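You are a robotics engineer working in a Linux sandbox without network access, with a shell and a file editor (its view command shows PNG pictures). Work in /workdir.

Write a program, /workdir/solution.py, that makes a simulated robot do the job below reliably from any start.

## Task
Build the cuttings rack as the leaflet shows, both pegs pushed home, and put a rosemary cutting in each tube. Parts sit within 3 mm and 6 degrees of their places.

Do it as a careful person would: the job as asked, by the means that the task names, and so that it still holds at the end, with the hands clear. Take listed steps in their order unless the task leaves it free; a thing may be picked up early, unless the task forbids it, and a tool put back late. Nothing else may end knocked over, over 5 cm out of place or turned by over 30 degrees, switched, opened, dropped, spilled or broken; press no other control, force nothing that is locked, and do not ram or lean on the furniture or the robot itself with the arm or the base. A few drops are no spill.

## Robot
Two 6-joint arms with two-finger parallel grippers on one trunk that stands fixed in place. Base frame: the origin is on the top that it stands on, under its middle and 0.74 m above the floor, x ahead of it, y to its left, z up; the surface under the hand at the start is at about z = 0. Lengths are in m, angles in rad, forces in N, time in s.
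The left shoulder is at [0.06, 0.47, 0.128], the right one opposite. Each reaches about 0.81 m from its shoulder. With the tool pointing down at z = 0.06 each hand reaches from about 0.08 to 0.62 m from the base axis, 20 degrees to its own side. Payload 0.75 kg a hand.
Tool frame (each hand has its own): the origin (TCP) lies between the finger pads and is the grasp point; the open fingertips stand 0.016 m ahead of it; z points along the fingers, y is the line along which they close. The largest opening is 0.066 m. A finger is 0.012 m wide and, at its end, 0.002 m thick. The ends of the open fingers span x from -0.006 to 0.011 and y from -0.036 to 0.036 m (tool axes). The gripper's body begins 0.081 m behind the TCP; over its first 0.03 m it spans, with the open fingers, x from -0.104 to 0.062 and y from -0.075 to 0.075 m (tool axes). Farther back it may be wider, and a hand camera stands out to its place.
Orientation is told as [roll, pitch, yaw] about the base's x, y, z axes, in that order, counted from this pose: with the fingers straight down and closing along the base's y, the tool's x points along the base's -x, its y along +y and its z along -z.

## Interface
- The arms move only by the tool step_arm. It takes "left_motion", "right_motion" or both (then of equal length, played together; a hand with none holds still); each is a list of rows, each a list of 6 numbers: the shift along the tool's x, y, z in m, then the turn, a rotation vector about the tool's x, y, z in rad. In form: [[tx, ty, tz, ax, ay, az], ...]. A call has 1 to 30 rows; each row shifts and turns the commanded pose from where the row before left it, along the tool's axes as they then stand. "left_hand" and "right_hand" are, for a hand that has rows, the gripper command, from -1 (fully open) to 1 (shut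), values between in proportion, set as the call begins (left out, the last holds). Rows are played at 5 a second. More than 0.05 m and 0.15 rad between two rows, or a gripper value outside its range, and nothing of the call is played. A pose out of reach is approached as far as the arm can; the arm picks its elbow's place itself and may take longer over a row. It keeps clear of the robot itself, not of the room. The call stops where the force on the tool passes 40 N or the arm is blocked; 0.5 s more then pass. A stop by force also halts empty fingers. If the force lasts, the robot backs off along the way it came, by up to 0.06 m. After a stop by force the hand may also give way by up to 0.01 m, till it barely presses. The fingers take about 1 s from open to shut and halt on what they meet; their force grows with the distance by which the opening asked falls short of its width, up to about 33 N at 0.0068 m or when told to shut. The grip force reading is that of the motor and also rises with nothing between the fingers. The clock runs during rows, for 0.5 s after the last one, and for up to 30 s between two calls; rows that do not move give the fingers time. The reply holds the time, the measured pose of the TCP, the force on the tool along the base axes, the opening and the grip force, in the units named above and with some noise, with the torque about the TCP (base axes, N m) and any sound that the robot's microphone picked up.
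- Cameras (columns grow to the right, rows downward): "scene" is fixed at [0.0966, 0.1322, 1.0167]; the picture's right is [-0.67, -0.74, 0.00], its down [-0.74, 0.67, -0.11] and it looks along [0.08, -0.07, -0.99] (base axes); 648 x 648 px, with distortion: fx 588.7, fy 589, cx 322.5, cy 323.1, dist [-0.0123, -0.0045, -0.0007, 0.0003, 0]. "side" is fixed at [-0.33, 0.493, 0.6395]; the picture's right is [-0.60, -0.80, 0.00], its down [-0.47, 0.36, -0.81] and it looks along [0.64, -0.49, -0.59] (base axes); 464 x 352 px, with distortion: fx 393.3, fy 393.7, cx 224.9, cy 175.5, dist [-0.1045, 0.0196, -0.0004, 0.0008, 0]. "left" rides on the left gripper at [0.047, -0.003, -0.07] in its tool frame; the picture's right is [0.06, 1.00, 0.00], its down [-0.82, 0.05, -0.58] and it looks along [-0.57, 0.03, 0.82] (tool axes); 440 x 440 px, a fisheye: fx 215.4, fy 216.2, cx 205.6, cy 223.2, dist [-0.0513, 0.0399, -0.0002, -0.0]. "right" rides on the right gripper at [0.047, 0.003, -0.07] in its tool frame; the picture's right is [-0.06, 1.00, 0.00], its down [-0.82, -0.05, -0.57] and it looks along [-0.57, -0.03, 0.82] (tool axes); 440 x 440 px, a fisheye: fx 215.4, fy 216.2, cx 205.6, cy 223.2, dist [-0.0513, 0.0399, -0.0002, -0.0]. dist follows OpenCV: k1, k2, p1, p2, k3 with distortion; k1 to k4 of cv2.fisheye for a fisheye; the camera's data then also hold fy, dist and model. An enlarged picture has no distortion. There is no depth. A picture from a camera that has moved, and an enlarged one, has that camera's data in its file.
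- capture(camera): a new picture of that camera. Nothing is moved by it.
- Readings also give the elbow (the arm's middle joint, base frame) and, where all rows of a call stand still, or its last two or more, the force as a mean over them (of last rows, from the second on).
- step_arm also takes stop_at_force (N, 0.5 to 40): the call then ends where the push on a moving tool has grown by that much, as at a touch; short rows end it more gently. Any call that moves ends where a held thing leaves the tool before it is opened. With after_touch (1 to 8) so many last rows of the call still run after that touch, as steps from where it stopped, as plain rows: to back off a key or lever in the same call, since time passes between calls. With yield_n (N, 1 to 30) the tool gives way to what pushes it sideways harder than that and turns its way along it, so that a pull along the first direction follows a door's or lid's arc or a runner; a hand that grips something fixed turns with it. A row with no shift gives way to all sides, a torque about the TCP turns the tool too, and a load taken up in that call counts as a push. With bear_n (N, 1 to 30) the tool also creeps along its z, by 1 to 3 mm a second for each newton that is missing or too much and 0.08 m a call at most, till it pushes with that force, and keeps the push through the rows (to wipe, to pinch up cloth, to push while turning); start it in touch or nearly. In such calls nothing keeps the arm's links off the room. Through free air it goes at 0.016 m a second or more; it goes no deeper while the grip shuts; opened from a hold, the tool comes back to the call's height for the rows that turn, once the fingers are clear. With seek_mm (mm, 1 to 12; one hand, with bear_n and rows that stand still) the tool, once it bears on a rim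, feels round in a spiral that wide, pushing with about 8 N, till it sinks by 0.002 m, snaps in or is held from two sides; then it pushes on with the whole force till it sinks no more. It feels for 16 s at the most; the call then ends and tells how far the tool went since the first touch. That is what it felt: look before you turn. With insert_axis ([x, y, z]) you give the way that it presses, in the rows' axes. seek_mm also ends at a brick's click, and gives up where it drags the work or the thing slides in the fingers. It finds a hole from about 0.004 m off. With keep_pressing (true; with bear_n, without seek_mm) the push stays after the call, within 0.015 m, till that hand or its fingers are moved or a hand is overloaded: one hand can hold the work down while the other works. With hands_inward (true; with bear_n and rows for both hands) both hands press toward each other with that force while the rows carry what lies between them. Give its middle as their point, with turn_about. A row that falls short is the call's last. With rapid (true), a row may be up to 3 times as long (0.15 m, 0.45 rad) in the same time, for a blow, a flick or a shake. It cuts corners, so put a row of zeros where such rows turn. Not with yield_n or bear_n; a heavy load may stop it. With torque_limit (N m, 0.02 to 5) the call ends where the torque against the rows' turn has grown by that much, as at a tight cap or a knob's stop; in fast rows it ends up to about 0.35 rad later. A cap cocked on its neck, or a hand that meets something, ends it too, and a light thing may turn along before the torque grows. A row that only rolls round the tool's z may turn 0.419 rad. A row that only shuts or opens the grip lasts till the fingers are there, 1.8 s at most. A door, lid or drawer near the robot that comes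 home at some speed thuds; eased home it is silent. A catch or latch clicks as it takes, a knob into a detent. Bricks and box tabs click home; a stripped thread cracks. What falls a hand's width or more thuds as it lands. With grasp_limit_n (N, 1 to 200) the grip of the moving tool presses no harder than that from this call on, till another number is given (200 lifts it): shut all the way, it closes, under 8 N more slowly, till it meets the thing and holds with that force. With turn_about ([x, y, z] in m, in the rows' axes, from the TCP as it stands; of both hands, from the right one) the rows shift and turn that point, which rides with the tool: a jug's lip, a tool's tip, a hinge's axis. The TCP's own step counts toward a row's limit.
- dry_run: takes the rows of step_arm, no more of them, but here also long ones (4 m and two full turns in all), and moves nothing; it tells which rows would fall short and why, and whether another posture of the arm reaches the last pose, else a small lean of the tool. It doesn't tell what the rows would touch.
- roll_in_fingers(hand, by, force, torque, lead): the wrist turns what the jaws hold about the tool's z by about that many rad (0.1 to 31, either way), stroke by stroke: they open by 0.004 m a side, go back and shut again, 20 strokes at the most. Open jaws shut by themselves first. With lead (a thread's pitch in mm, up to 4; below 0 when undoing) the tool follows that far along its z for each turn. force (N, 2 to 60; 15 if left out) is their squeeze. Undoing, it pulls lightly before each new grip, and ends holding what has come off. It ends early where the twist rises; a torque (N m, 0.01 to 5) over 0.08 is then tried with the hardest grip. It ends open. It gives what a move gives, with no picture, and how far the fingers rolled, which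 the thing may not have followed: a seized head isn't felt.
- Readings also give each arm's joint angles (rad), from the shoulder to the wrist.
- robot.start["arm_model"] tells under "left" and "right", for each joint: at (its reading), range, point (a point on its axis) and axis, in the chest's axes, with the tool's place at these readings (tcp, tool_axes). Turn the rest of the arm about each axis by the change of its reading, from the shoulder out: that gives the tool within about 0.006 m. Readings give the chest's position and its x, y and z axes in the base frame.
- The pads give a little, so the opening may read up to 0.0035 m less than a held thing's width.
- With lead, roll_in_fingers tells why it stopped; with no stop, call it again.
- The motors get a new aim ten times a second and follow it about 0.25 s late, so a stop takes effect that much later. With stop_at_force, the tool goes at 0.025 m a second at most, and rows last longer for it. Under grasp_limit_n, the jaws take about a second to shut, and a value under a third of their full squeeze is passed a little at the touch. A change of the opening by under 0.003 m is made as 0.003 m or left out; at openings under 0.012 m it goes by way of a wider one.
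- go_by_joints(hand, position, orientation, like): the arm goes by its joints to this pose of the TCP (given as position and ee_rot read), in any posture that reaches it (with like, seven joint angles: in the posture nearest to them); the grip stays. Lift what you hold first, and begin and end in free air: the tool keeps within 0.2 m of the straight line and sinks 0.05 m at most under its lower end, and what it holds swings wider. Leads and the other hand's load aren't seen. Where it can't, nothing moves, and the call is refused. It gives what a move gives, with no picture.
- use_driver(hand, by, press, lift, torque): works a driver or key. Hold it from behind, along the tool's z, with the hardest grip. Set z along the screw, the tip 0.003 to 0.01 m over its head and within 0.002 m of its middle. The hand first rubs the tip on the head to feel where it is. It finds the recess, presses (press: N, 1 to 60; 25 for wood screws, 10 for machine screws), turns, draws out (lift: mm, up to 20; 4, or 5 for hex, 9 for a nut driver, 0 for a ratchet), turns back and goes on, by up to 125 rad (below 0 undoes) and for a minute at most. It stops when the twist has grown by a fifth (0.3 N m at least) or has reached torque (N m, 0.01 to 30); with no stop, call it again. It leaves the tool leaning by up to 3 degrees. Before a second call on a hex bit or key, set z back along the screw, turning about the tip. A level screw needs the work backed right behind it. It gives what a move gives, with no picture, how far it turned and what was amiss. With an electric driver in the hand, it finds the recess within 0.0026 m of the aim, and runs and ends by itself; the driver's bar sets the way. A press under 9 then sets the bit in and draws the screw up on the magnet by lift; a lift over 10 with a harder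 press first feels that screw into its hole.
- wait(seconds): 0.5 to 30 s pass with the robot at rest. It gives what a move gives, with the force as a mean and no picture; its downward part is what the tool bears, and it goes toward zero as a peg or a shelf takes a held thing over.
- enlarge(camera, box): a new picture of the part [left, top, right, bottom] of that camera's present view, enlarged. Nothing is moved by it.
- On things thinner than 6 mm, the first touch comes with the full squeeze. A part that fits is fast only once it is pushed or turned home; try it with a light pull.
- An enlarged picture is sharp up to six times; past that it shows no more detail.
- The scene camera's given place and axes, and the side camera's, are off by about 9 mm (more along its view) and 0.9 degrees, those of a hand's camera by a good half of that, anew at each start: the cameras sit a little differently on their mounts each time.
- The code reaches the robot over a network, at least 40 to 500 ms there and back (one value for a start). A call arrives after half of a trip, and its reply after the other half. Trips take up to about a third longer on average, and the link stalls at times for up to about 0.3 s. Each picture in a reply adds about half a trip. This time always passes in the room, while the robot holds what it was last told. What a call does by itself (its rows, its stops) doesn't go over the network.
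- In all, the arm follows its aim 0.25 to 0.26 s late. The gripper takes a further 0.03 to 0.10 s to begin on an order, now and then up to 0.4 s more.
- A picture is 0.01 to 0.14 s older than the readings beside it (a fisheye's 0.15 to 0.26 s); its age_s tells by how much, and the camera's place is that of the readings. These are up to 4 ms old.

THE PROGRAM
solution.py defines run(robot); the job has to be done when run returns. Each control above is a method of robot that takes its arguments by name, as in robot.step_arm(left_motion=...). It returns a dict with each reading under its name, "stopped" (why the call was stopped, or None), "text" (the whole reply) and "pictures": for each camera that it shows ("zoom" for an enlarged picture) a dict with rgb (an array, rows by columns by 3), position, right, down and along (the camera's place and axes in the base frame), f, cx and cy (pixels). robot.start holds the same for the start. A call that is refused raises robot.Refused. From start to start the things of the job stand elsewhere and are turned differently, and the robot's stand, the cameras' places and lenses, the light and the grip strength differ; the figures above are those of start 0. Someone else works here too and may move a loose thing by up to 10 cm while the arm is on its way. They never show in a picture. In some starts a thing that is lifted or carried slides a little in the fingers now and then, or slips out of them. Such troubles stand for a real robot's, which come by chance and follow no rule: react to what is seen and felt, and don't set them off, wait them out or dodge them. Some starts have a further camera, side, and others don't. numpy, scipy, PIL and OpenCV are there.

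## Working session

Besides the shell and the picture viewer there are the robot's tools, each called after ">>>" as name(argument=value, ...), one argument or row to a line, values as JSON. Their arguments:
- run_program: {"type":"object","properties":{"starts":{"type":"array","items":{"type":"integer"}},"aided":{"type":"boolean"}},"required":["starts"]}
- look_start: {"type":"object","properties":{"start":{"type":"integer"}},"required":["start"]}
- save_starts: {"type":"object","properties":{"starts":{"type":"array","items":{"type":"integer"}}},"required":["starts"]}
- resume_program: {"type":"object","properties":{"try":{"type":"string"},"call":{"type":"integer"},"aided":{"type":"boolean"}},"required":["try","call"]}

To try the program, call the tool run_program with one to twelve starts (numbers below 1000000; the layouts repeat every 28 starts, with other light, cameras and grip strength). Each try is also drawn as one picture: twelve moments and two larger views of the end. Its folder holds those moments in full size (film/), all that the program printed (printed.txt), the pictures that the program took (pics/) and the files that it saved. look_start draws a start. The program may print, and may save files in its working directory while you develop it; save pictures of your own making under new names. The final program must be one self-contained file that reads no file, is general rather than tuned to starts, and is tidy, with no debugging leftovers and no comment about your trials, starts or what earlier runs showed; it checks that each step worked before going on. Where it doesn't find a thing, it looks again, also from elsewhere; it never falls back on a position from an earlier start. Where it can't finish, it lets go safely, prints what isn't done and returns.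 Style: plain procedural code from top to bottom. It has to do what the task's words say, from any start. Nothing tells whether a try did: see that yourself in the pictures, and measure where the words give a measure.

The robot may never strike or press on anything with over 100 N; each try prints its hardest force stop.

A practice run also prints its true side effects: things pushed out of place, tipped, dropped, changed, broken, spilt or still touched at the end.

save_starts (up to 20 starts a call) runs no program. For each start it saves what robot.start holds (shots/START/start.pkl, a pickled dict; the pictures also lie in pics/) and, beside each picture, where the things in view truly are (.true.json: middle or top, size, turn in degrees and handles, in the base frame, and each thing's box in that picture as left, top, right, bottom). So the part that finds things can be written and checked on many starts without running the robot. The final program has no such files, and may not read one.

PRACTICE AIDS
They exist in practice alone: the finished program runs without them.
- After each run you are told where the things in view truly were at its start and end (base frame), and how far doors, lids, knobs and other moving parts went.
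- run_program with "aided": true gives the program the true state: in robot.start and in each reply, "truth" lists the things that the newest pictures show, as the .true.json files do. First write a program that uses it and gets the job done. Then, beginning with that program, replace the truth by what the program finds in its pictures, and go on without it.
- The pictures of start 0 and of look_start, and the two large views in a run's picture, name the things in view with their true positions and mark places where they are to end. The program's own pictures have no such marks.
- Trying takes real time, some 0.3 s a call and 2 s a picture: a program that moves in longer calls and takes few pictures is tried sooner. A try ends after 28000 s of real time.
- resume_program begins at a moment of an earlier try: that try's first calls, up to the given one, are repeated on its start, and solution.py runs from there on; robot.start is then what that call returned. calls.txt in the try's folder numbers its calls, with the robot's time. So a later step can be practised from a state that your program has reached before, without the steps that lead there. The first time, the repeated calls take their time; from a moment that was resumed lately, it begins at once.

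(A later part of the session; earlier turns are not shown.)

```bash
cd /workdir; cat src/p9*.py src/p5*.py
```

```text
# ---------------------------------------------------------------- measuring from the hand

def held_pose(arm):
    return tool_pose(arm) @ arm.in_tool


def in_hand(job):
    return [(arm.held.shape, held_pose(arm)) for arm in job.arms if arm.held]


def look_down(job, point, distance):
    """A picture of a point from above, taken by a free hand, from another side each time."""
    found = vantage(job, point, distance)
    if found is None:
        return None
    set_fingers(job, found[0], WIDEST)
    travel(job, *found)
    return hand_picture(job, found[0])


def look_at(job, arm, part, across):
    """Measures a loose part from the hand."""
    spread = doubt(across, 0.001, 0.006 if part.kind == "rail" else 0.025, min(0.15, across / size_of(part.shape)))
    score, T = appraise(job, [hand_picture(job, arm)], part.kind, part.pose, spread, [part])
    DEBUG('look', part.kind, score, (T - part.pose)[:3, 3] * 1000, np.degrees(rotvec(T[:3, :3] @ part.pose[:3, :3].T)))
    if score < 0.8 * ENOUGH[part.kind]:
        part.state = "lost"
        raise Setback(f"the {part.kind} is not where it was")
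    moved, part.pose = norm((T - part.pose)[:3, 3]), T
    if moved > 0.01:
        raise Setback(f"the {part.kind} has moved")


def slipped_out(arm):
    return arm.opening < min(arm.hold.width - 0.006, 0.012)


def grip_fit(job, arm, pic, swing, shift, turn):
    """Fits the held part, swung about the pads by an angle. Gives how well it fits, and its pose in the tool."""
    tool, pad = tool_pose(arm, pic.q), pose(p=arm.hold.pad)
    T = tool @ pad @ pose(ry(swing)) @ inv(pad) @ arm.in_tool
    spread = np.array([shift, 0.0007, shift, 0.015, turn * (0.4 if arm.held.kind == "rail" else 1), 0.015])
    fit = fit_things([pic], [(arm.held.shape, T)], solids(job), spread, tool @ pad)
    return fit.support * min(1, fit.count / 60), inv(tool) @ fit.change @ T


def measure_grip(job, arm, pic, may_have_swung=False):
    """Measures how the held part sits in the fingers. Tells whether the picture shows it."""
    if slipped_out(arm):
        raise Setback(f"the {arm.held.kind} has slipped out of the fingers")
    fits = [(0.0, *grip_fit(job, arm, pic, 0, 0.0015, 0.04)), (0.03, *grip_fit(job, arm, pic, 0, 0.007, 0.2))]
    if may_have_swung and max(fit[1] for fit in fits) < 0.62:
        fits += [(0.13, *grip_fit(job, arm, pic, swing, 0.004, 0.12)) for swing in np.arange(-1.5, 1.6, 0.25)]
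    score, in_tool = max(((score - handicap, T) for handicap, score, T in fits), key=lambda fit: fit[0])
    DEBUG('grip', arm.held.kind, [round(float(f[1]), 2) for f in fits], (in_tool @ inv(arm.in_tool) @ pose(p=arm.hold.pad))[:3, 3] * 1000 - arm.hold.pad * 1000, np.degrees(rotvec((in_tool @ inv(arm.in_tool))[:3, :3])))
    if score > 0.8 * ENOUGH[arm.held.kind]:
        arm.in_tool = in_tool
    return score > 0.8 * ENOUGH[arm.held.kind]


def check_grip(job, arm, pic):
    if not measure_grip(job, arm, pic, True):
        raise Setback(f"the {arm.held.kind} is not in the fingers as it was")


def move_rack(job, T):
    """Notes a new pose of the base, and of the parts that are set in it."""
    job.base.pose = T
    for spot in job.places:
        if spot.part:
            spot.part.pose = T @ spot.pose


def measure_rack(job, pic):
    """Measures where the rack stands now. Tells whether the picture shows it about where it was."""
    move_rack(job, pose(rz(heading(job.base.pose)), job.base.pose[:3, 3] * [1, 1, 0]))
    firm = [job.base] + [spot.part for spot in job.places[:3] if spot.part]
    fit = fit_things([pic], [(part.shape, part.pose) for part in firm], solids(job, firm) + in_hand(job),
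                     doubt(0.003, 0.0015, 0.002, 0.02))
    DEBUG('rack', fit.support, fit.count, fit.x * [3, 3, 1.5, 0.11, 0.11, 1.1])
    if fit.support > 0.42:
        move_rack(job, fit.change @ job.base.pose)
    return fit.support > 0.42


def measure_seat(job, pic, spot):
    """How well a picture shows a part in or over its place, and that part's pose counted from the place."""
    goal, fits = job.base.pose @ spot.pose, []
    for height in {"tube": (0, 0.007, 0.014, 0.088), "rail": (0, 0.008, 0.017, 0.035)}.get(spot.kind, (0, 0.006, 0.012)):
        spread = doubt(0.002, 0.002, 0.015, 0.015)
        score, T = appraise(job, [pic], spot.kind, goal @ pose(p=UP * height), spread, [spot.part])
        fits.append((score - 0.04 * (height > 0), inv(goal) @ T))
    DEBUG('seat', spot.kind, [round(float(f[0]), 2) for f in fits], max(fits, key=lambda fit: fit[0])[1], np.degrees(rotvec(max(fits, key=lambda fit: fit[0])[1][:3, :3])))
    return max(fits, key=lambda fit: fit[0])


def check_seats(job, spots, pic=None):
    """Checks that parts sit in their places, but for those that later parts hold. One that shows wrong from several
    sides, and right from none, is given up."""
    doubtful = [(spot, []) for k, spot in enumerate(job.places) if spot.part and any(spot is other for other in spots)
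                and not any(later.part and joined(spot, later) for later in job.places[k + 1:])]
    for _ in range(5 + len(doubtful) // 2):
        spot, misses = min(doubtful, key=lambda case: len(case[1]), default=(None, None))
        if spot is None or len(misses) >= 3:
            break
        pic = pic or look_down(job, middle_of(spot.part.shape, spot.part.pose), 0.22)
        for spot, misses in doubtful if pic and measure_rack(job, pic) else ():
            score, off = measure_seat(job, pic, spot)
            if (score > 0.8 * ENOUGH[spot.kind] and norm(off[:2, 3]) < 0.003 and angle(off[:3, 2], UP) < 0.09
                    and abs(off[2, 3]) < (0.015 if spot.kind == "peg" else 0.0025)):
                doubtful = [case for case in doubtful if case[0] is not spot]
            elif len(visible_edges(pic, pic.camera, spot.part.shape, spot.part.pose, solids(job, [spot.part]))[0]) > 50:
                misses.append((score, off))
        pic = None
    wrong = [(spot, *max(misses, key=lambda miss: miss[0])) for spot, misses in doubtful if len(misses) >= 2]
    for spot, score, off in wrong:
        spot.part.state = "loose" if score > ENOUGH[spot.kind] else "lost"
        spot.part.pose, spot.part = job.base.pose @ spot.pose @ off, None
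    if wrong:
        raise Setback(f"a {wrong[0][0].kind} does not sit in its place")
    if any(not misses for _, misses in doubtful):
        raise Setback("the rack is not to be seen where it was")


# ---------------------------------------------------------------- handling

SQUEEZE = {"upright": 30, "rail": 30, "peg": 30, "tube": 14, "cutting": 10}
TIPS = {"upright": [(0, 0, 0)], "rail": [(x * MM, 0, 0) for x in SLOTS], "peg": [(0, 0, -0.052)], "tube": [(0, 0, 0)],
        "cutting": [(0, 0, -0.01)]}
# The way in, in mm above the seat. Each run of stages begins over an edge on which the part may catch.
RUNS = {"upright": [(19, 13, 9)], "rail": [(40, 34, 30), (30, 24, 20), (20, 13), (13, 7)],
        "peg": [(47, 42, 37, 33), (33, 29, 25, 20), (20, 15, 10, 6)],
        "tube": [(95, 89, 85), (85, 74, 55, 35, 25, 19), (19, 13, 9)], "cutting": [(13, 7, 3)]}


def pick_up(job, choice):
    """Looks at the chosen part from near by, grips it, lifts it and checks that it came along."""
    arm, hold, part = choice.arm, choice.hold, choice.pick.parts[0]
    part.pose = choice.pick.pose
    job.tried.append((middle_of(part.shape, part.pose), arm.name, hold))
    set_fingers(job, arm, WIDEST)
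    travel(job, arm, joints_for(arm, backed(part.pose @ inv(hold.in_tool), LOOK_BACK)))
    look_at(job, arm, part, 0.004)
    set_fingers(job, arm, choice.pick.opening)
    slide(job, arm, backed(part.pose @ inv(hold.in_tool), 0.03))
    look_at(job, arm, part, 0.0015)
    for back in (0.018, 0.008, 0.0):
        slide(job, arm, backed(part.pose @ inv(hold.in_tool), back))
    miss = apply(inv(tool_pose(arm)) @ part.pose @ inv(hold.in_tool), hold.pad) - hold.pad
    DEBUG('arrive', miss * 1000)
    if norm(miss) > 0.005:
        raise Setback(f"the fingers did not get round the {part.kind}")
    set_fingers(job, arm, 0.0, grasp_limit_n=SQUEEZE[part.kind])
    DEBUG('closed', arm.opening * 1000)
    if not hold.width - 0.006 < arm.opening < hold.width + 0.004:
        set_fingers(job, arm, choice.pick.opening)
        raise Setback(f"the fingers did not close on the {part.kind}")
    arm.held, arm.hold, arm.in_tool, arm.goes, part.state = part, hold, shifted(hold.in_tool, miss * [1, 0, 1]), 0, "held"
    slide(job, arm, shifted(tool_pose(arm), way_out(job, part.kind, part.pose)))
    check_grip(job, arm, hand_picture(job, arm))


def let_go(job, arm, opening):
    """Opens the fingers without a jerk and draws the hand back."""
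    arm.held.pose = held_pose(arm)
    drive(job, arm, [arm.q])
    set_fingers(job, arm, opening)
    arm.held.state, arm.held = "loose", None
    slide(job, arm, backed(tool_pose(arm), LOOK_BACK))
    set_fingers(job, arm, WIDEST)


def lay_down(job, arm, goals):
    """Puts the held part down at the best of the goals and looks where it has come to rest."""
    part, put = arm.held, cheapest(job, arm, puts(goals, TURNS[arm.held.kind], arm.in_tool), arm.hold.width, 60.0)
    if put.pose is None:
        raise Setback(f"the {part.kind} cannot be put down from this grip")
    travel(job, arm, joints_for(arm, shifted(put.pose, way_out(job, part.kind, put.pose)) @ inv(arm.in_tool)))
    measure_grip(job, arm, hand_picture(job, arm))
    for height in (0.015, 0.006, 0.0):
        slide(job, arm, shifted(put.pose, height * UP) @ inv(arm.in_tool))
    let_go(job, arm, put.opening)
    part.pose = put.pose
    look_at(job, arm, part, 0.004)


def put_aside(job, arm):
    """Frees a hand: its part goes on the table, lying or standing, or else back to where it was taken from."""
    part = arm.held
    rests = [RESTS[part.kind], np.eye(4)] if part.kind in ("upright", "tube") else [RESTS[part.kind]]
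    lay_down(job, arm, resting_goals(job, part.kind, rests) + [(part.pose, way_out(job, part.kind, part.pose), 10.0)])


def take_aim(job, arm, spot, local):
    """Measures the held part, the rack and the parts that are to take it. Gives the pose where it is to end."""
    pic = hand_picture(job, arm)
    check_grip(job, arm, pic)
    if not measure_rack(job, pic):
        raise Setback("the rack is not where it was")
    goal = job.base.pose @ local
    takers = [other.part for other in job.places if other.kind == spot.into and joined(spot, other)]
    if not takers:
        return goal
    fit = fit_things([pic], [(part.shape, part.pose) for part in takers], solids(job, takers) + in_hand(job),
                     doubt(0.001, 0.0005, 0.003, 0.004), pose(p=apply(goal, TIPS[spot.kind]).mean(0)))
    DEBUG('taker', fit.support, fit.count, fit.x * [1, 1, 0.5, 0.17, 0.17, 0.23])
    return fit.change @ goal if fit.support > 0.8 * ENOUGH[spot.into] else goal


def given_way(job, kind, goal, height):
    """Where a place is while its part goes in: the uprights lean away from a peg, as far as their play lets them."""
    pivot, lean = job.base.pose @ pose(p=(0, 0.023, 0.024)), 0.06 * np.clip((0.038 - height) / 0.011, 0, 1)
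    return pivot @ pose(rx(-lean)) @ inv(pivot) @ goal if kind == "peg" else goal


def progress(job, arm, goal, height):
    """How far the held part lags behind a height over its place, and by how much its tips miss sideways."""
    tips = np.array(TIPS[arm.held.kind])
    off = apply(inv(given_way(job, arm.held.kind, goal, height)) @ held_pose(arm), tips) - tips
    return off[:, 2].max() - height, norm(off[:, :2]).max()


def bring(job, arm, goal, height, touching=False):
    """Takes the held part to a height over its place. Gives its progress."""
    target = given_way(job, arm.held.kind, goal, height) @ pose(p=UP * height)
    slide(job, arm, target @ inv(arm.in_tool), 0.3 if touching else 0.4, touching)
    DEBUG('bring', height * 1000, 'T' if touching else 'F', (inv(target) @ held_pose(arm))[:3, 3] * 1000, np.array(progress(job, arm, goal, height)) * 1000, job.robot.last[arm.name + '_force'] @ goal[:3, :3])
    return progress(job, arm, goal, height)


def line_up(job, arm, goal, height):
    """Comes to a height over the place from a little higher, anew until the held part is well in line."""
    for again in range(4):
        for above in (0.009, 0.004, 0.0)[not again:]:
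            lag, miss = bring(job, arm, goal, height + above)
            if lag > 0.006:
                arm.bias = np.zeros(6)
                raise Setback(f"the {arm.held.kind} has met something short of its place")
        if miss < 0.001 + 0.0002 * again:
            return


def feed(job, arm, spot, local):
    """Feeds the held part in by short stages, which bounds the push. Where it catches, it is tried a little aside."""
    goal = take_aim(job, arm, spot, local)
    for run_of_stages in RUNS[spot.kind]:
        top, *stages = np.array(run_of_stages) * MM
        for attempt in range(10):
            aside = pose(p=0.00045 * np.sqrt(attempt) * rz(2.4 * attempt)[:, 0])
            if top > spot.mouth or attempt:
                bring(job, arm, goal @ aside, top + 0.009, attempt > 0)
                goal = take_aim(job, arm, spot, local) if top > spot.mouth else goal
                line_up(job, arm, goal @ aside, top)
            for stage in stages:
                if bring(job, arm, goal @ aside, stage, True)[0] > 0.0035:
                    break
            measure_grip(job, arm, hand_picture(job, arm))
            if progress(job, arm, goal, stages[-1])[0] < 0.0028:
                break
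            DEBUG('caught', spot.kind, progress(job, arm, goal, 0)[0] * 1000)
        else:
            bring(job, arm, goal, top + 0.009, True)
            raise Setback(f"the {spot.kind} does not go in")
    return goal


def set_in(job, arm, spot):
    """Takes the held part to its place, feeds it in, presses it home, lets it go and checks its seat."""
    part, put = arm.held, cheapest(job, arm, puts([goal_of(job, spot)], TURNS[spot.kind], arm.in_tool), arm.hold.width, 60.0)
    arm.goes += 1
    if put.pose is None:
        raise Setback(f"the {spot.kind} cannot be set in from this grip")
    local = inv(job.base.pose) @ put.pose
    travel(job, arm, joints_for(arm, put.pose @ pose(p=UP * (spot.depth + HOVER)) @ inv(arm.in_tool)))
    goal = feed(job, arm, spot, local)
    bring(job, arm, goal, 0.003, True)
    for depth in (0.002, 0.005):
        bring(job, arm, goal, -depth, True)
        measure_grip(job, arm, hand_picture(job, arm))
        if progress(job, arm, goal, 0.0)[0] < 0.0007:
            break
    if spot.kind == "peg":
        slide(job, arm, goal @ inv(arm.in_tool), 0.1, True)
    let_go(job, arm, put.opening)
    part.state, part.pose, spot.part = "set", goal, part
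    check_seats(job, [spot], hand_picture(job, arm))


def press_home(job, spot):
    """Looks how far a peg stands out, and pushes it home with the shut fingers. Tells whether that was needed."""
    near = goal_of(job, spot)[0] @ pose(p=0.008 * UP)
    options = [(cheapest(job, arm, puts([(near, near[:3, 2] * 0.012, hold.cost)], 16, hold.in_tool), 0, 40.0), arm, hold)
               for hold in PRESSES for arm in job.arms]
    put, arm, hold = min(options, key=lambda option: option[0].cost)
    DEBUG('press', arm.name, put.cost, [k for k, h in enumerate(PRESSES) if h is hold])
    if put.pose is None:
        raise Setback("no hand gets at a peg's head")
    local = inv(job.base.pose) @ put.pose @ pose(p=-0.008 * UP)

    def tool_at(height):
        return job.base.pose @ local @ pose(p=UP * height) @ inv(hold.in_tool)

    set_fingers(job, arm, WIDEST)
    travel(job, arm, joints_for(arm, backed(tool_at(0.008), LOOK_BACK)))
    for pushes in range(5):
        pic = hand_picture(job, arm)
        score, off = measure_seat(job, pic, spot) if measure_rack(job, pic) else (0.0, None)
        if score < 0.8 * ENOUGH["peg"]:
            raise Setback("a peg is not to be seen in its place")
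        if off[2, 3] < 0.001 + 0.00025 * pushes:
            return pushes > 0
        set_fingers(job, arm, 0.0, grasp_limit_n=10)
        for height in (0.012, 0.006, 0.003):
            slide(job, arm, tool_at(off[2, 3] + height))
        for height in (off[2, 3] / 2, -0.0015 * (pushes + 1), 0.004):
            slide(job, arm, tool_at(height), 0.1, True)
            DEBUG('push', height * 1000, (inv(tool_at(0) @ hold.in_tool) @ tool_pose(arm) @ hold.in_tool)[:3, 3] * 1000)
        slide(job, arm, backed(tool_at(0.008), LOOK_BACK))
        set_fingers(job, arm, WIDEST)
    raise Setback("a peg does not go home")


def secure_pegs(job):
    """Pushes both pegs home, and looks again, as a push on one may shake the other."""
    for _ in range(3):
        if not any([press_home(job, spot) for spot in job.places if spot.kind == "peg"]):
            return


# ---------------------------------------------------------------- taking pictures

def hand_picture(job, arm, around=None, radius=0.0):
    """A picture from the hand, whole or enlarged around a point, with the camera's calibrated pose."""
    if around is None:
        pic = make_picture(job.robot.capture(camera=arm.name)["pictures"][arm.name])
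    else:
        lens = Record(**{**vars(job.lenses[arm.name]), "camera": tool_pose(arm) @ arm.mount})
        half = float(np.clip(radius * lens.focus[0] / norm(around - lens.camera[:3, 3]), 40, 140))
        middle = np.clip(project(lens, around), half, np.array(lens.rgb.shape[1::-1]) - half)
        box = [int(v) for v in (*(middle - half), *(middle + half))]
        pic = make_picture(job.robot.enlarge(camera=arm.name, box=box)["pictures"]["zoom"])
    pic.q, pic.opening = arm.q, arm.opening
    return seat(arm, pic)


def seat(arm, pic):
    """Gives a hand's picture the camera pose that the calibration tells, and the fingers in front of it."""
    pic.camera = tool_pose(arm, pic.q) @ arm.mount
    pic.blinds = [(FINGER_SHAPE, T) for T in finger_poses(inv(arm.mount), pic.opening - 0.001)]
    return pic


def scene_picture(job):
    """The scene camera's view with both arms aside, joined from four enlarged pictures."""
    for arm in job.arms:
        park(job, arm)
    lens = job.lenses["scene"]
    height, width = lens.rgb.shape[:2]
    whole = Record(rgb=np.zeros((2 * height, 2 * width, 3), np.float32), focus=2 * lens.focus, centre=2 * lens.centre,
                   model=None, dist=None, camera=lens.camera, blinds=[], cache={})
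    weights = np.zeros_like(whole.rgb[..., :1]) + 1e-6
    for left, top in ((0, 0), (0.47, 0), (0, 0.47), (0.47, 0.47)):
        box = [int(v) for v in (left * width, top * height, (left + 0.53) * width, (top + 0.53) * height)]
        tile = make_picture(job.robot.enlarge(camera="scene", box=box)["pictures"]["zoom"])
        scale = whole.focus / tile.focus
        warp = np.column_stack([np.diag(scale), whole.centre - scale * tile.centre])
        fade = np.outer(*(np.minimum(np.arange(n), np.arange(n)[::-1]) for n in tile.rgb.shape[:2])).astype(np.float32)
        fade = cv2.warpAffine(fade, warp, (2 * width, 2 * height))[..., None]
        whole.rgb += fade * cv2.warpAffine(tile.rgb, warp, (2 * width, 2 * height), flags=cv2.INTER_CUBIC,
                                           borderMode=cv2.BORDER_REPLICATE)
        weights += fade
    whole.rgb = (whole.rgb / weights).round().astype(np.uint8)
    return whole
```

```bash
cd /workdir; cat src/p6*.py src/p7*.py
```

```text
# ---------------------------------------------------------------- finding things

def middle_of(shape, T):
    return apply(T, (shape.low + shape.high) / 2)


def size_of(shape):
    return norm(shape.high - shape.low) / 2


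def views_of(pics, things, others, margin=0.02):
    """A view for each picture and each thing (shape, pose), with whatever may hide that thing."""
    return [(cut_out(pic, middle_of(shape, T), size_of(shape) + margin), shape,
             [*others, *(other for other in things if other[1] is not T)]) for pic in pics for shape, T in things]


def fit_things(pics, things, others, spread, frame=None):
    """Fits things as one rigid body. spread is the doubt in shift and turn, along the axes of the frame."""
    frame = pose(p=middle_of(*things[0])) if frame is None else frame
    views = views_of(pics, things, others, 0.015 + 3 * max(spread[:3]))

    def change(x):
        return frame @ small(x * spread) @ inv(frame)

    def place(x):
        moved = change(x)
        return [(pic.camera, moved @ T) for pic in pics for _, T in things]

    fit = polish(views, place, search(views, place, np.zeros(6)))
    fit.change = change(fit.x)
    return fit


def doubt(across, height, tilt, turn):
    return np.array([across, across, height, tilt, tilt, turn])


def unexplained(pic, things):
    """A mask of the picture without the edges of the known things and without the print on the leaflet."""
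    mask = np.ones(pic.rgb.shape[:2], np.float32)
    for shape, T, edges in things:
        for pixel in project(pic, edges).round().astype(int).tolist():
            cv2.circle(mask, pixel, 2, 0, -1)
        if shape is SHAPES["leaflet"] and apply(inv(pic.camera) @ T, shape.corners)[:, 2].min() > 0.02:
            cv2.fillConvexPoly(mask, cv2.convexHull(project(pic, apply(T, shape.corners)).round().astype(np.int32)), 0)
    return mask


def sweep(pic, kind, spots, reach, known):
    """Matches of a part that rests on the table, turned any way, within reach of the spots; the best come first."""
    shape, size, matches, given = SHAPES[kind], size_of(SHAPES[kind]), [], []
    known = [(other, T, apply(T, visible_edges(pic, pic.camera, other, T, [])[0])) for other, T in known]
    for spot in spots:
        near = cut_out(pic, spot, reach + size, 0.003 if size > 0.1 else 0.0012)
        half = int(reach * near.focus[0] / norm(spot - near.camera[:3, 3])) + 1
        maps = np.pad(edge_maps(near, 2) * unexplained(near, known), ((0, 0), (half, half), (half, half)))
        windows = np.lib.stride_tricks.sliding_window_view(maps, (2 * half + 1,) * 2, (1, 2))
        for turn in [0.0] if kind in ("tank", "mast") else np.arange(0, 2 * np.pi, 0.075 if size > 0.1 else 0.17):
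            T = pose(rz(turn), spot) @ RESTS[kind]
            points, pixels, normals = visible_edges(near, near.camera, shape, T, [])
            if len(points) > 0.15 * len(shape.points):
                every = slice(None, None, len(points) // 90 + 1)
                score = windows[direction_index(normals[every]), *(pixels[every, ::-1].T + 0.5).astype(int)].mean(0)
                row, column = np.unravel_index(score.argmax(), score.shape)
                middle = apply(T, points).mean(0)
                moved = on_plane(near, project(near, middle) + [column - half, row - half], middle[2])
                matches.append((score.max(), shifted(T, moved - middle)))
    for _, T in sorted(matches, key=lambda match: -match[0]):
        ends = apply(T, [shape.low, shape.high])
        if all(norm(other - ends).max() > 0.3 * size for other in given):
            given.append(ends)
            yield T


def grid(low, high, step, z=0.0):
    """Spots that cover a rectangle."""
    xs, ys = (np.linspace(a, b, 2 * int(np.ceil((b - a) / step)) + 1)[1::2] for a, b in zip(low, high))
    return [np.array([x, y, z]) for x in xs for y in ys]


def lying(kind, turn, height):
    """A part's pose when it lies with its middle over the origin."""
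    return shifted(pose(turn), UP * height - turn @ middle_of(SHAPES[kind], np.eye(4)))


PLATES = ("base", "cutting holder", "tube holder", "rail")
RESTS = {kind: np.eye(4) for kind in (*PLATES, "leaflet", "tank", "mast")}
RESTS.update({kind: lying(kind, ry(np.pi / 2), height)
              for kind, height in (("upright", 0.008), ("peg", 0.01), ("tube", 0.0125), ("cutting", 0.0145))})
STOCKED = {("tube holder", "upright"): [(30, 60, 24)], ("cutting holder", "upright"): [(-30, 60, 34)],
           ("tube holder", "tube"): [(-30, y, 4) for y in STOCK],
           ("cutting holder", "cutting"): [(30, y, 50) for y in STOCK]}
WANTED = {**dict.fromkeys(("leaflet", *PLATES, "tank"), 1), "upright": 2, "peg": 2, "tube": 4, "cutting": 4}
ENOUGH = {**dict.fromkeys(PLATES, 0.6), "leaflet": 0.3, "tank": 0.45, "upright": 0.4, "peg": 0.5, "tube": 0.25,
          "cutting": 0.35}
TABLE, BEHIND = ((-0.05, -0.6), (0.63, 0.6)), ((0.45, -0.25), (0.7, 0.35))


def chroma(pic):
    """How much redder and how much bluer than green each pixel is, counted from the colour of the table."""
    if "chroma" not in pic.cache:
        value = np.log(cv2.GaussianBlur(pic.rgb.astype(np.float32), (0, 0), 0.8) + 4)
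        tint = value[..., ::2] - value[..., 1:2]
        pixels = project(pic, np.array(grid((0.05, -0.3), (0.45, 0.45), 0.01)))
        pixels = pixels[in_picture(pic, pixels)]
        table = sample(tint, pixels[None])[0] if len(pixels) > 20 else tint.reshape(-1, 2)
        warm = table[:, 0] - table[:, 1]
        pic.cache["chroma"] = tint - np.median(table[warm >= np.median(warm)], 0)
    return pic.cache["chroma"]


def greenery(pic):
    red, blue = np.moveaxis(chroma(pic), 2, 0)
    return np.clip((-red - 0.5 * np.maximum(blue, 0) - 0.15) / 0.15, 0, 1)


def leafy(pic, T, others):
    """How well the colours bear out a cutting at T: green where its leaves are and none on its cork."""
    share = []
    for heights, radius in ((np.linspace(0.02, 0.048, 8), 0.004), (np.linspace(-0.004, 0.01, 4), 0.006)):
        points = apply(T, [(x * radius, y * radius, z) for z in heights for x, y in ((1, 0), (0, 1), (-1, 0), (0, -1))])
        seen = in_sight(pic, points, others)
        share.append(sample(greenery(pic), project(pic, points[seen])[None]).mean() if seen.sum() > 5 else 0.3)
    return float(np.clip(share[0] / 0.35, 0, 1) * np.clip(1.3 - 2 * share[1], 0, 1))


def green_spots(pic):
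    """Places on the table with about as much green as a cutting has."""
    green = cv2.morphologyEx((greenery(pic) > 0.5).astype(np.uint8), cv2.MORPH_CLOSE, np.ones((5, 5), np.uint8))
    _, _, stats, middles = cv2.connectedComponentsWithStats(green)
    spots = [(on_plane(pic, middle, 0.015), area) for middle, area in zip(middles[1:], stats[1:, 4])]
    return [spot * [1, 1, 0] for spot, area in spots if (spot[:2] > TABLE[0]).all() and (spot[:2] < TABLE[1]).all()
            and 4e-5 < area * (norm(spot - pic.camera[:3, 3]) / pic.focus[0]) ** 2 < 2.5e-3]


def collides(job, shape, T):
    """Whether a part at T would take up room that a known part takes."""
    middle = (shape.low + shape.high) / 2
    points = apply(T, middle + 0.7 * (shape.points[::5] - middle))
    for other, at in solids(job):
        local = apply(inv(at), points)
        inside = outside(other.solids, local) < 0
        if other.holes and other is not shape:
            inside &= outside(other.holes, local) > 0
        if inside.mean() > 0.25:
            return True
    return False


def appraise(job, pics, kind, T, spread, but=()):
    """Fits a part near T. Gives how well the pictures bear it out, and its pose."""
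    fit = fit_things(pics, [(SHAPES[kind], T)], solids(job, but), spread)
    return fit.support * min(1, fit.count / 40), fit.change @ T


def guesses(job, pic, kind):
    """Batches of poses in which a part may be, from the likeliest to a search of the whole table."""
    holders = [part for part in standing(job) if part.kind.endswith("holder")]

    def best(count, spots, reach):
        matches = sweep(pic, kind, spots, reach, solids(job))
        return list(islice((T for T in matches if not collides(job, SHAPES[kind], T)), count))

    def tiles(area, step):
        return [spot for spot in grid(*area, step) if in_picture(pic, project(pic, spot))
                and (not pic.blinds or norm(spot - pic.camera[:3, 3]) < 0.42)]

    yield [part.pose for part in job.parts if part.kind == kind and part.state == "lost"]
    yield [holder.pose @ pose(p=np.array(at) * MM) for holder in holders for at in STOCKED.get((holder.kind, kind), [])]
    if kind == "leaflet":
        yield best(1, grid(*BEHIND, 0.07), 0.035)
    elif kind == "tank":
        yield best(8, tiles(TABLE, 0.05), 0.025)
    else:
        if kind == "cutting":
            yield [T for spot in green_spots(pic) for T in best(4, [spot], 0.04)]
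        if kind == "peg":
            yield best(6, [apply(holder.pose, spot) for holder in holders
                           for spot in grid((-0.07, -0.13), (0.07, 0.13), 0.14, holder.shape.high[2])], 0.07)
        if not pic.blinds:
            yield best(8, tiles(TABLE, 0.17), 0.085)
        yield best(16, tiles(TABLE, 0.08), 0.04)


def make_part(kind, T):
    """A part is loose, held, set or lost."""
    return Record(kind=kind, shape=SHAPES[kind], pose=T, state="loose")


def loose(job, kind):
    return [part for part in job.parts if part.kind == kind and part.state == "loose"]


def count_of(job, kind):
    return sum(part.kind == kind and part.state != "lost" for part in job.parts)


def find(job, pic, kind):
    """Adds the missing parts of a kind that the picture shows, with less trust where one was lost before."""
    shape = SHAPES[kind]
    lost = [middle_of(shape, part.pose) for part in job.parts if part.kind == kind and part.state == "lost"]
    for batch in guesses(job, pic, kind) if count_of(job, kind) < WANTED[kind] else ():
        spread = doubt(0.003, job.height_doubt, 0.003, 0.04 if size_of(shape) > 0.1 else 0.08)
        fits = [appraise(job, [pic], kind, T, spread) for T in batch if not collides(job, shape, T)]
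        fits = [(score * 0.9 ** sum(norm(middle_of(shape, T) - spot) < 0.015 for spot in lost)
                 * (leafy(pic, T, solids(job)) if kind == "cutting" else 1), T) for score, T in fits]
        for score, T in sorted(fits, key=lambda fit: -fit[0]):
            DEBUG(kind, score, T)
            if score > ENOUGH[kind] and not collides(job, shape, T):
                job.parts.append(make_part(kind, T))
                if count_of(job, kind) == WANTED[kind]:
                    return


def level_scene_camera(job, pic):
    """Corrects the scene camera's height and tilt, from the big flat parts all lying on one table."""
    plates, given = standing(job), pic.camera
    tops = [apply(part.pose, UP * part.shape.high[2]) for part in plates]
    views = [(cut_out(pic, top, 0.18), part.shape, [(SHAPES["mast"], job.mast)]) for part, top in zip(plates, tops)]
    table = np.median([part.pose[2, 3] for part in plates])

    def place(x):
        turn, eye, placed = rot([0.016 * x[0], 0.016 * x[1], 0]), given[:3, 3] + UP * (0.006 * x[2] - table), []
        for part, top, own in zip(plates, tops, x[3:].reshape(-1, 3)):
            ray, height = turn @ (top - given[:3, 3]), part.shape.high[2]
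            spot = eye + ray * (height - eye[2]) / ray[2] + [*0.002 * own[:2], -height]
            placed.append((pose(turn @ given[:3, :3], eye), pose(rz(heading(part.pose) + 0.01 * own[2]), spot)))
        return placed

    fit = polish(views, place, np.zeros(3 + 3 * len(plates)), (3, 2, 2, 1.5, 1, 1))
    for part, (camera, T) in zip(plates, place(fit.x)):
        part.pose, pic.camera = T, camera
    job.lenses["scene"].camera, job.height_doubt = pic.camera, 0.001


def find_mast(job, pic):
    """Notes where the picture shows the foot of the robot's own mast, as all places count from that picture."""
    for T in islice(sweep(pic, "mast", [np.zeros(3)], 0.035, []), 1):
        score, T = appraise(job, [pic], "mast", T, doubt(0.003, 0.0005, 0.001, 0.001))
        DEBUG('mast', score, T)
        job.mast = T if score > 0.4 else job.mast


# ---------------------------------------------------------------- calibrating

def camera_slope(arm, q):
    """How the tool's pose, in its own frame, changes with each of the arm's errors."""
    back = inv(tool_pose(arm, q))
    changes = [back @ tool_pose(arm, q, arm.errors + change) for change in 1e-4 * np.eye(18)]
    return np.array([[*T[:3, 3], *rotvec(T[:3, :3])] for T in changes]).T / 1e-4


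POSE_NOISE = np.diag([0.0004] * 3 + [0.0012] * 3) ** 2


def calibration_postures(job, arm, count, rng):
    """Postures that look at the base from above and that together tell the most about the arm's errors."""
    options = []
    for _ in range(3000):
        turn = rz(arm.side * rng.uniform(-0.3, 1.9)) @ ry(-rng.uniform(-0.1, 1.1)) @ DOWN @ rz(rng.uniform(-np.pi, np.pi))
        target = job.base.pose[:3, 3] + [rng.uniform(0, 0.08), -arm.side * rng.uniform(0, 0.2), 0]
        T = pose(turn, target - turn @ [-0.1, 0, 1] * rng.uniform(0.2, 0.34))
        q = joints_for(arm, T)
        if q is not None and strain(q) < 0.8 and T[2, 3] > 0.2 and len(options) < 80:
            _, known, clutter = gaps(job, arm_balls(arm, q, WIDEST))
            if known.min() > 0.029 and T[0, 3] < 0.4:
                options.append((q, camera_slope(arm, q)))
    spread, chosen = np.diag(ARM_ERRORS ** 2), []
    for _ in range(min(count, len(options))):
        gains = [np.linalg.slogdet(J @ spread @ J.T + POSE_NOISE)[1] for _, J in options]
        q, J = options.pop(int(np.argmax(gains)))
        spread = spread - spread @ J.T @ np.linalg.solve(J @ spread @ J.T + POSE_NOISE, J @ spread)
        chosen.append(q)
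    ordered = [arm.q]
    while chosen:
        ordered.append(chosen.pop(int(np.argmin([path_length(arm, ordered[-1], q) for q in chosen]))))
    return ordered[1:]


def fit_mount(arm, pics):
    """Finds where the camera sits on the hand, from how it sees the fingertips."""
    shape, spread = fingertip_shape(pics[0].opening), doubt(0.0045, 0.0045, 0.007, 0.007)
    views = [(Record(**{**vars(pic), "blinds": []}), shape, []) for pic in pics]

    def place(x):
        return [(arm.mount @ small(x * spread), np.eye(4))] * len(views)

    fit = polish(views, place, search(views, place, np.zeros(6)))
    arm.mount = place(fit.x)[0][0]
    return fit.support


def learn_from(job, arm, pic):
    """One Kalman step on the arm's errors, from where a picture shows the big parts. Tells whether it fitted."""
    J, tool = camera_slope(arm, pic.q), tool_pose(arm, pic.q)
    root = np.linalg.cholesky(J @ arm.spread @ J.T + POSE_NOISE)
    things = [(part.shape, part.pose) for part in standing(job) if part.kind in PLATES]
    others = solids(job)
    views = [(seat(arm, pic), shape, [other for other in others if other[1] is not T]) for shape, T in things]

    def place(x):
        camera = tool @ small(root @ x) @ arm.mount
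        return [(camera, T) for _, T in things]

    fit = polish(views, place, search(views, place, search(views, place, np.zeros(6)), 600))
    DEBUG('learn', fit.support, fit.count, fit.x)
    if fit.support < 0.5 or fit.count < 80 or norm(fit.x) > 7:
        return False
    gain = arm.spread @ J.T @ np.linalg.inv(root).T
    arm.errors = arm.errors + gain @ fit.x
    arm.spread = arm.spread - gain @ (np.eye(6) - fit.covariance) @ gain.T
    return True


def calibrate(job, arm):
    """Looks at the table from several postures and fits the arm's errors. Gives the pictures."""
    pics, rng = [], np.random.default_rng(0)
    for _ in range(3):
        for q in calibration_postures(job, arm, 8, rng):
            travel(job, arm, q)
            pics.append(hand_picture(job, arm))
        fit_mount(arm, pics)
        for _ in range(2):
            arm.spread = np.diag(ARM_ERRORS ** 2)
            good = [pic for pic in pics if learn_from(job, arm, pic)]
        if len(good) >= 6:
            return [seat(arm, pic) for pic in good]
    raise Setback(f"the {arm.name} hand's pictures do not match the table")


def free_depth(job, pic):
    """For each pixel, how far the view is known to be free: to the bare table, to a known part or not at all."""
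    light, (red, blue) = pic.rgb.max(2), np.moveaxis(chroma(pic), 2, 0)
    wood = (red > -0.1) & (blue < 0.14) & (light > 0.25 * np.percentile(light, 75))
    patch = np.ones((pic.rgb.shape[0] // 130 * 2 + 1,) * 2, np.uint8)
    depth = cv2.morphologyEx(9 * wood.astype(np.float32), cv2.MORPH_OPEN, patch)
    parts = [apply(inv(pic.camera) @ T, shape.corners) for shape, T in solids(job)]
    covers = sorted([(norm(X).max() + GRID_STEP, X) for X in parts if X[:, 2].min() > 0.02], key=lambda cover: -cover[0])
    for far, X in covers + [(0.0, apply(T, shape.corners)) for shape, T in pic.blinds]:
        cv2.fillConvexPoly(depth, cv2.convexHull(to_pixel(pic, X).round().astype(np.int32)), far)
    return cv2.erode(cv2.morphologyEx(depth, cv2.MORPH_CLOSE, patch), np.ones((3, 3), np.uint8))


def map_clutter(job, pics):
    """Distances to whatever else stands on the table: all room that the pictures do not show to be free."""
    points = GRID_LOW + GRID_STEP * np.moveaxis(np.indices(GRID_SIZE), 0, -1).reshape(-1, 3)
    votes = np.zeros(len(points))
    for pic in pics:
        pixels = project(pic, points)
        seen = in_picture(pic, pixels)
        free = free_depth(job, pic)[tuple(pixels[seen].round().astype(int).T[::-1])]
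        votes[seen] += (norm(points[seen] - pic.camera[:3, 3]) < free) * (1 if pic.blinds else 2)
    filled = np.logical_and.accumulate(votes.reshape(GRID_SIZE) < 2, 2)
    job.clutter = GRID_STEP * np.where(filled, 0.5 - distance_transform_edt(filled), distance_transform_edt(~filled) - 0.5)


def face_the_lettering(job, pics):
    """Turns the base's frame so that its lettered side, from which the leaflet shows the pegs going in, is at -y."""
    contrast = {-1: [], 1: []}
    for pic in pics:
        eye = apply(inv(job.base.pose), pic.camera[:3, 3])
        side = int(np.sign(eye[1]))
        face = np.array([(x, 0.045 * side, z) for x in np.arange(-0.07, 0.07, 0.001) for z in np.arange(0.007, 0.018, 0.002)])
        points = apply(job.base.pose, face)
        seen = in_sight(pic, points, solids(job, [job.base]))
        if seen.mean() > 0.6 and side * unit(eye - face.mean(0))[1] > 0.3:
            light = sample(pic.rgb.mean(2, dtype=np.float32), project(pic, points[seen])[None]) + 10
            contrast[side].append(np.percentile(light, 92) / np.percentile(light, 25))
    DEBUG('letters', contrast)
    near, far = (np.median(contrast[side] + [1.35]) for side in (-1, 1))
    if far > near:
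        job.base.pose = job.base.pose @ pose(rz(np.pi))
```

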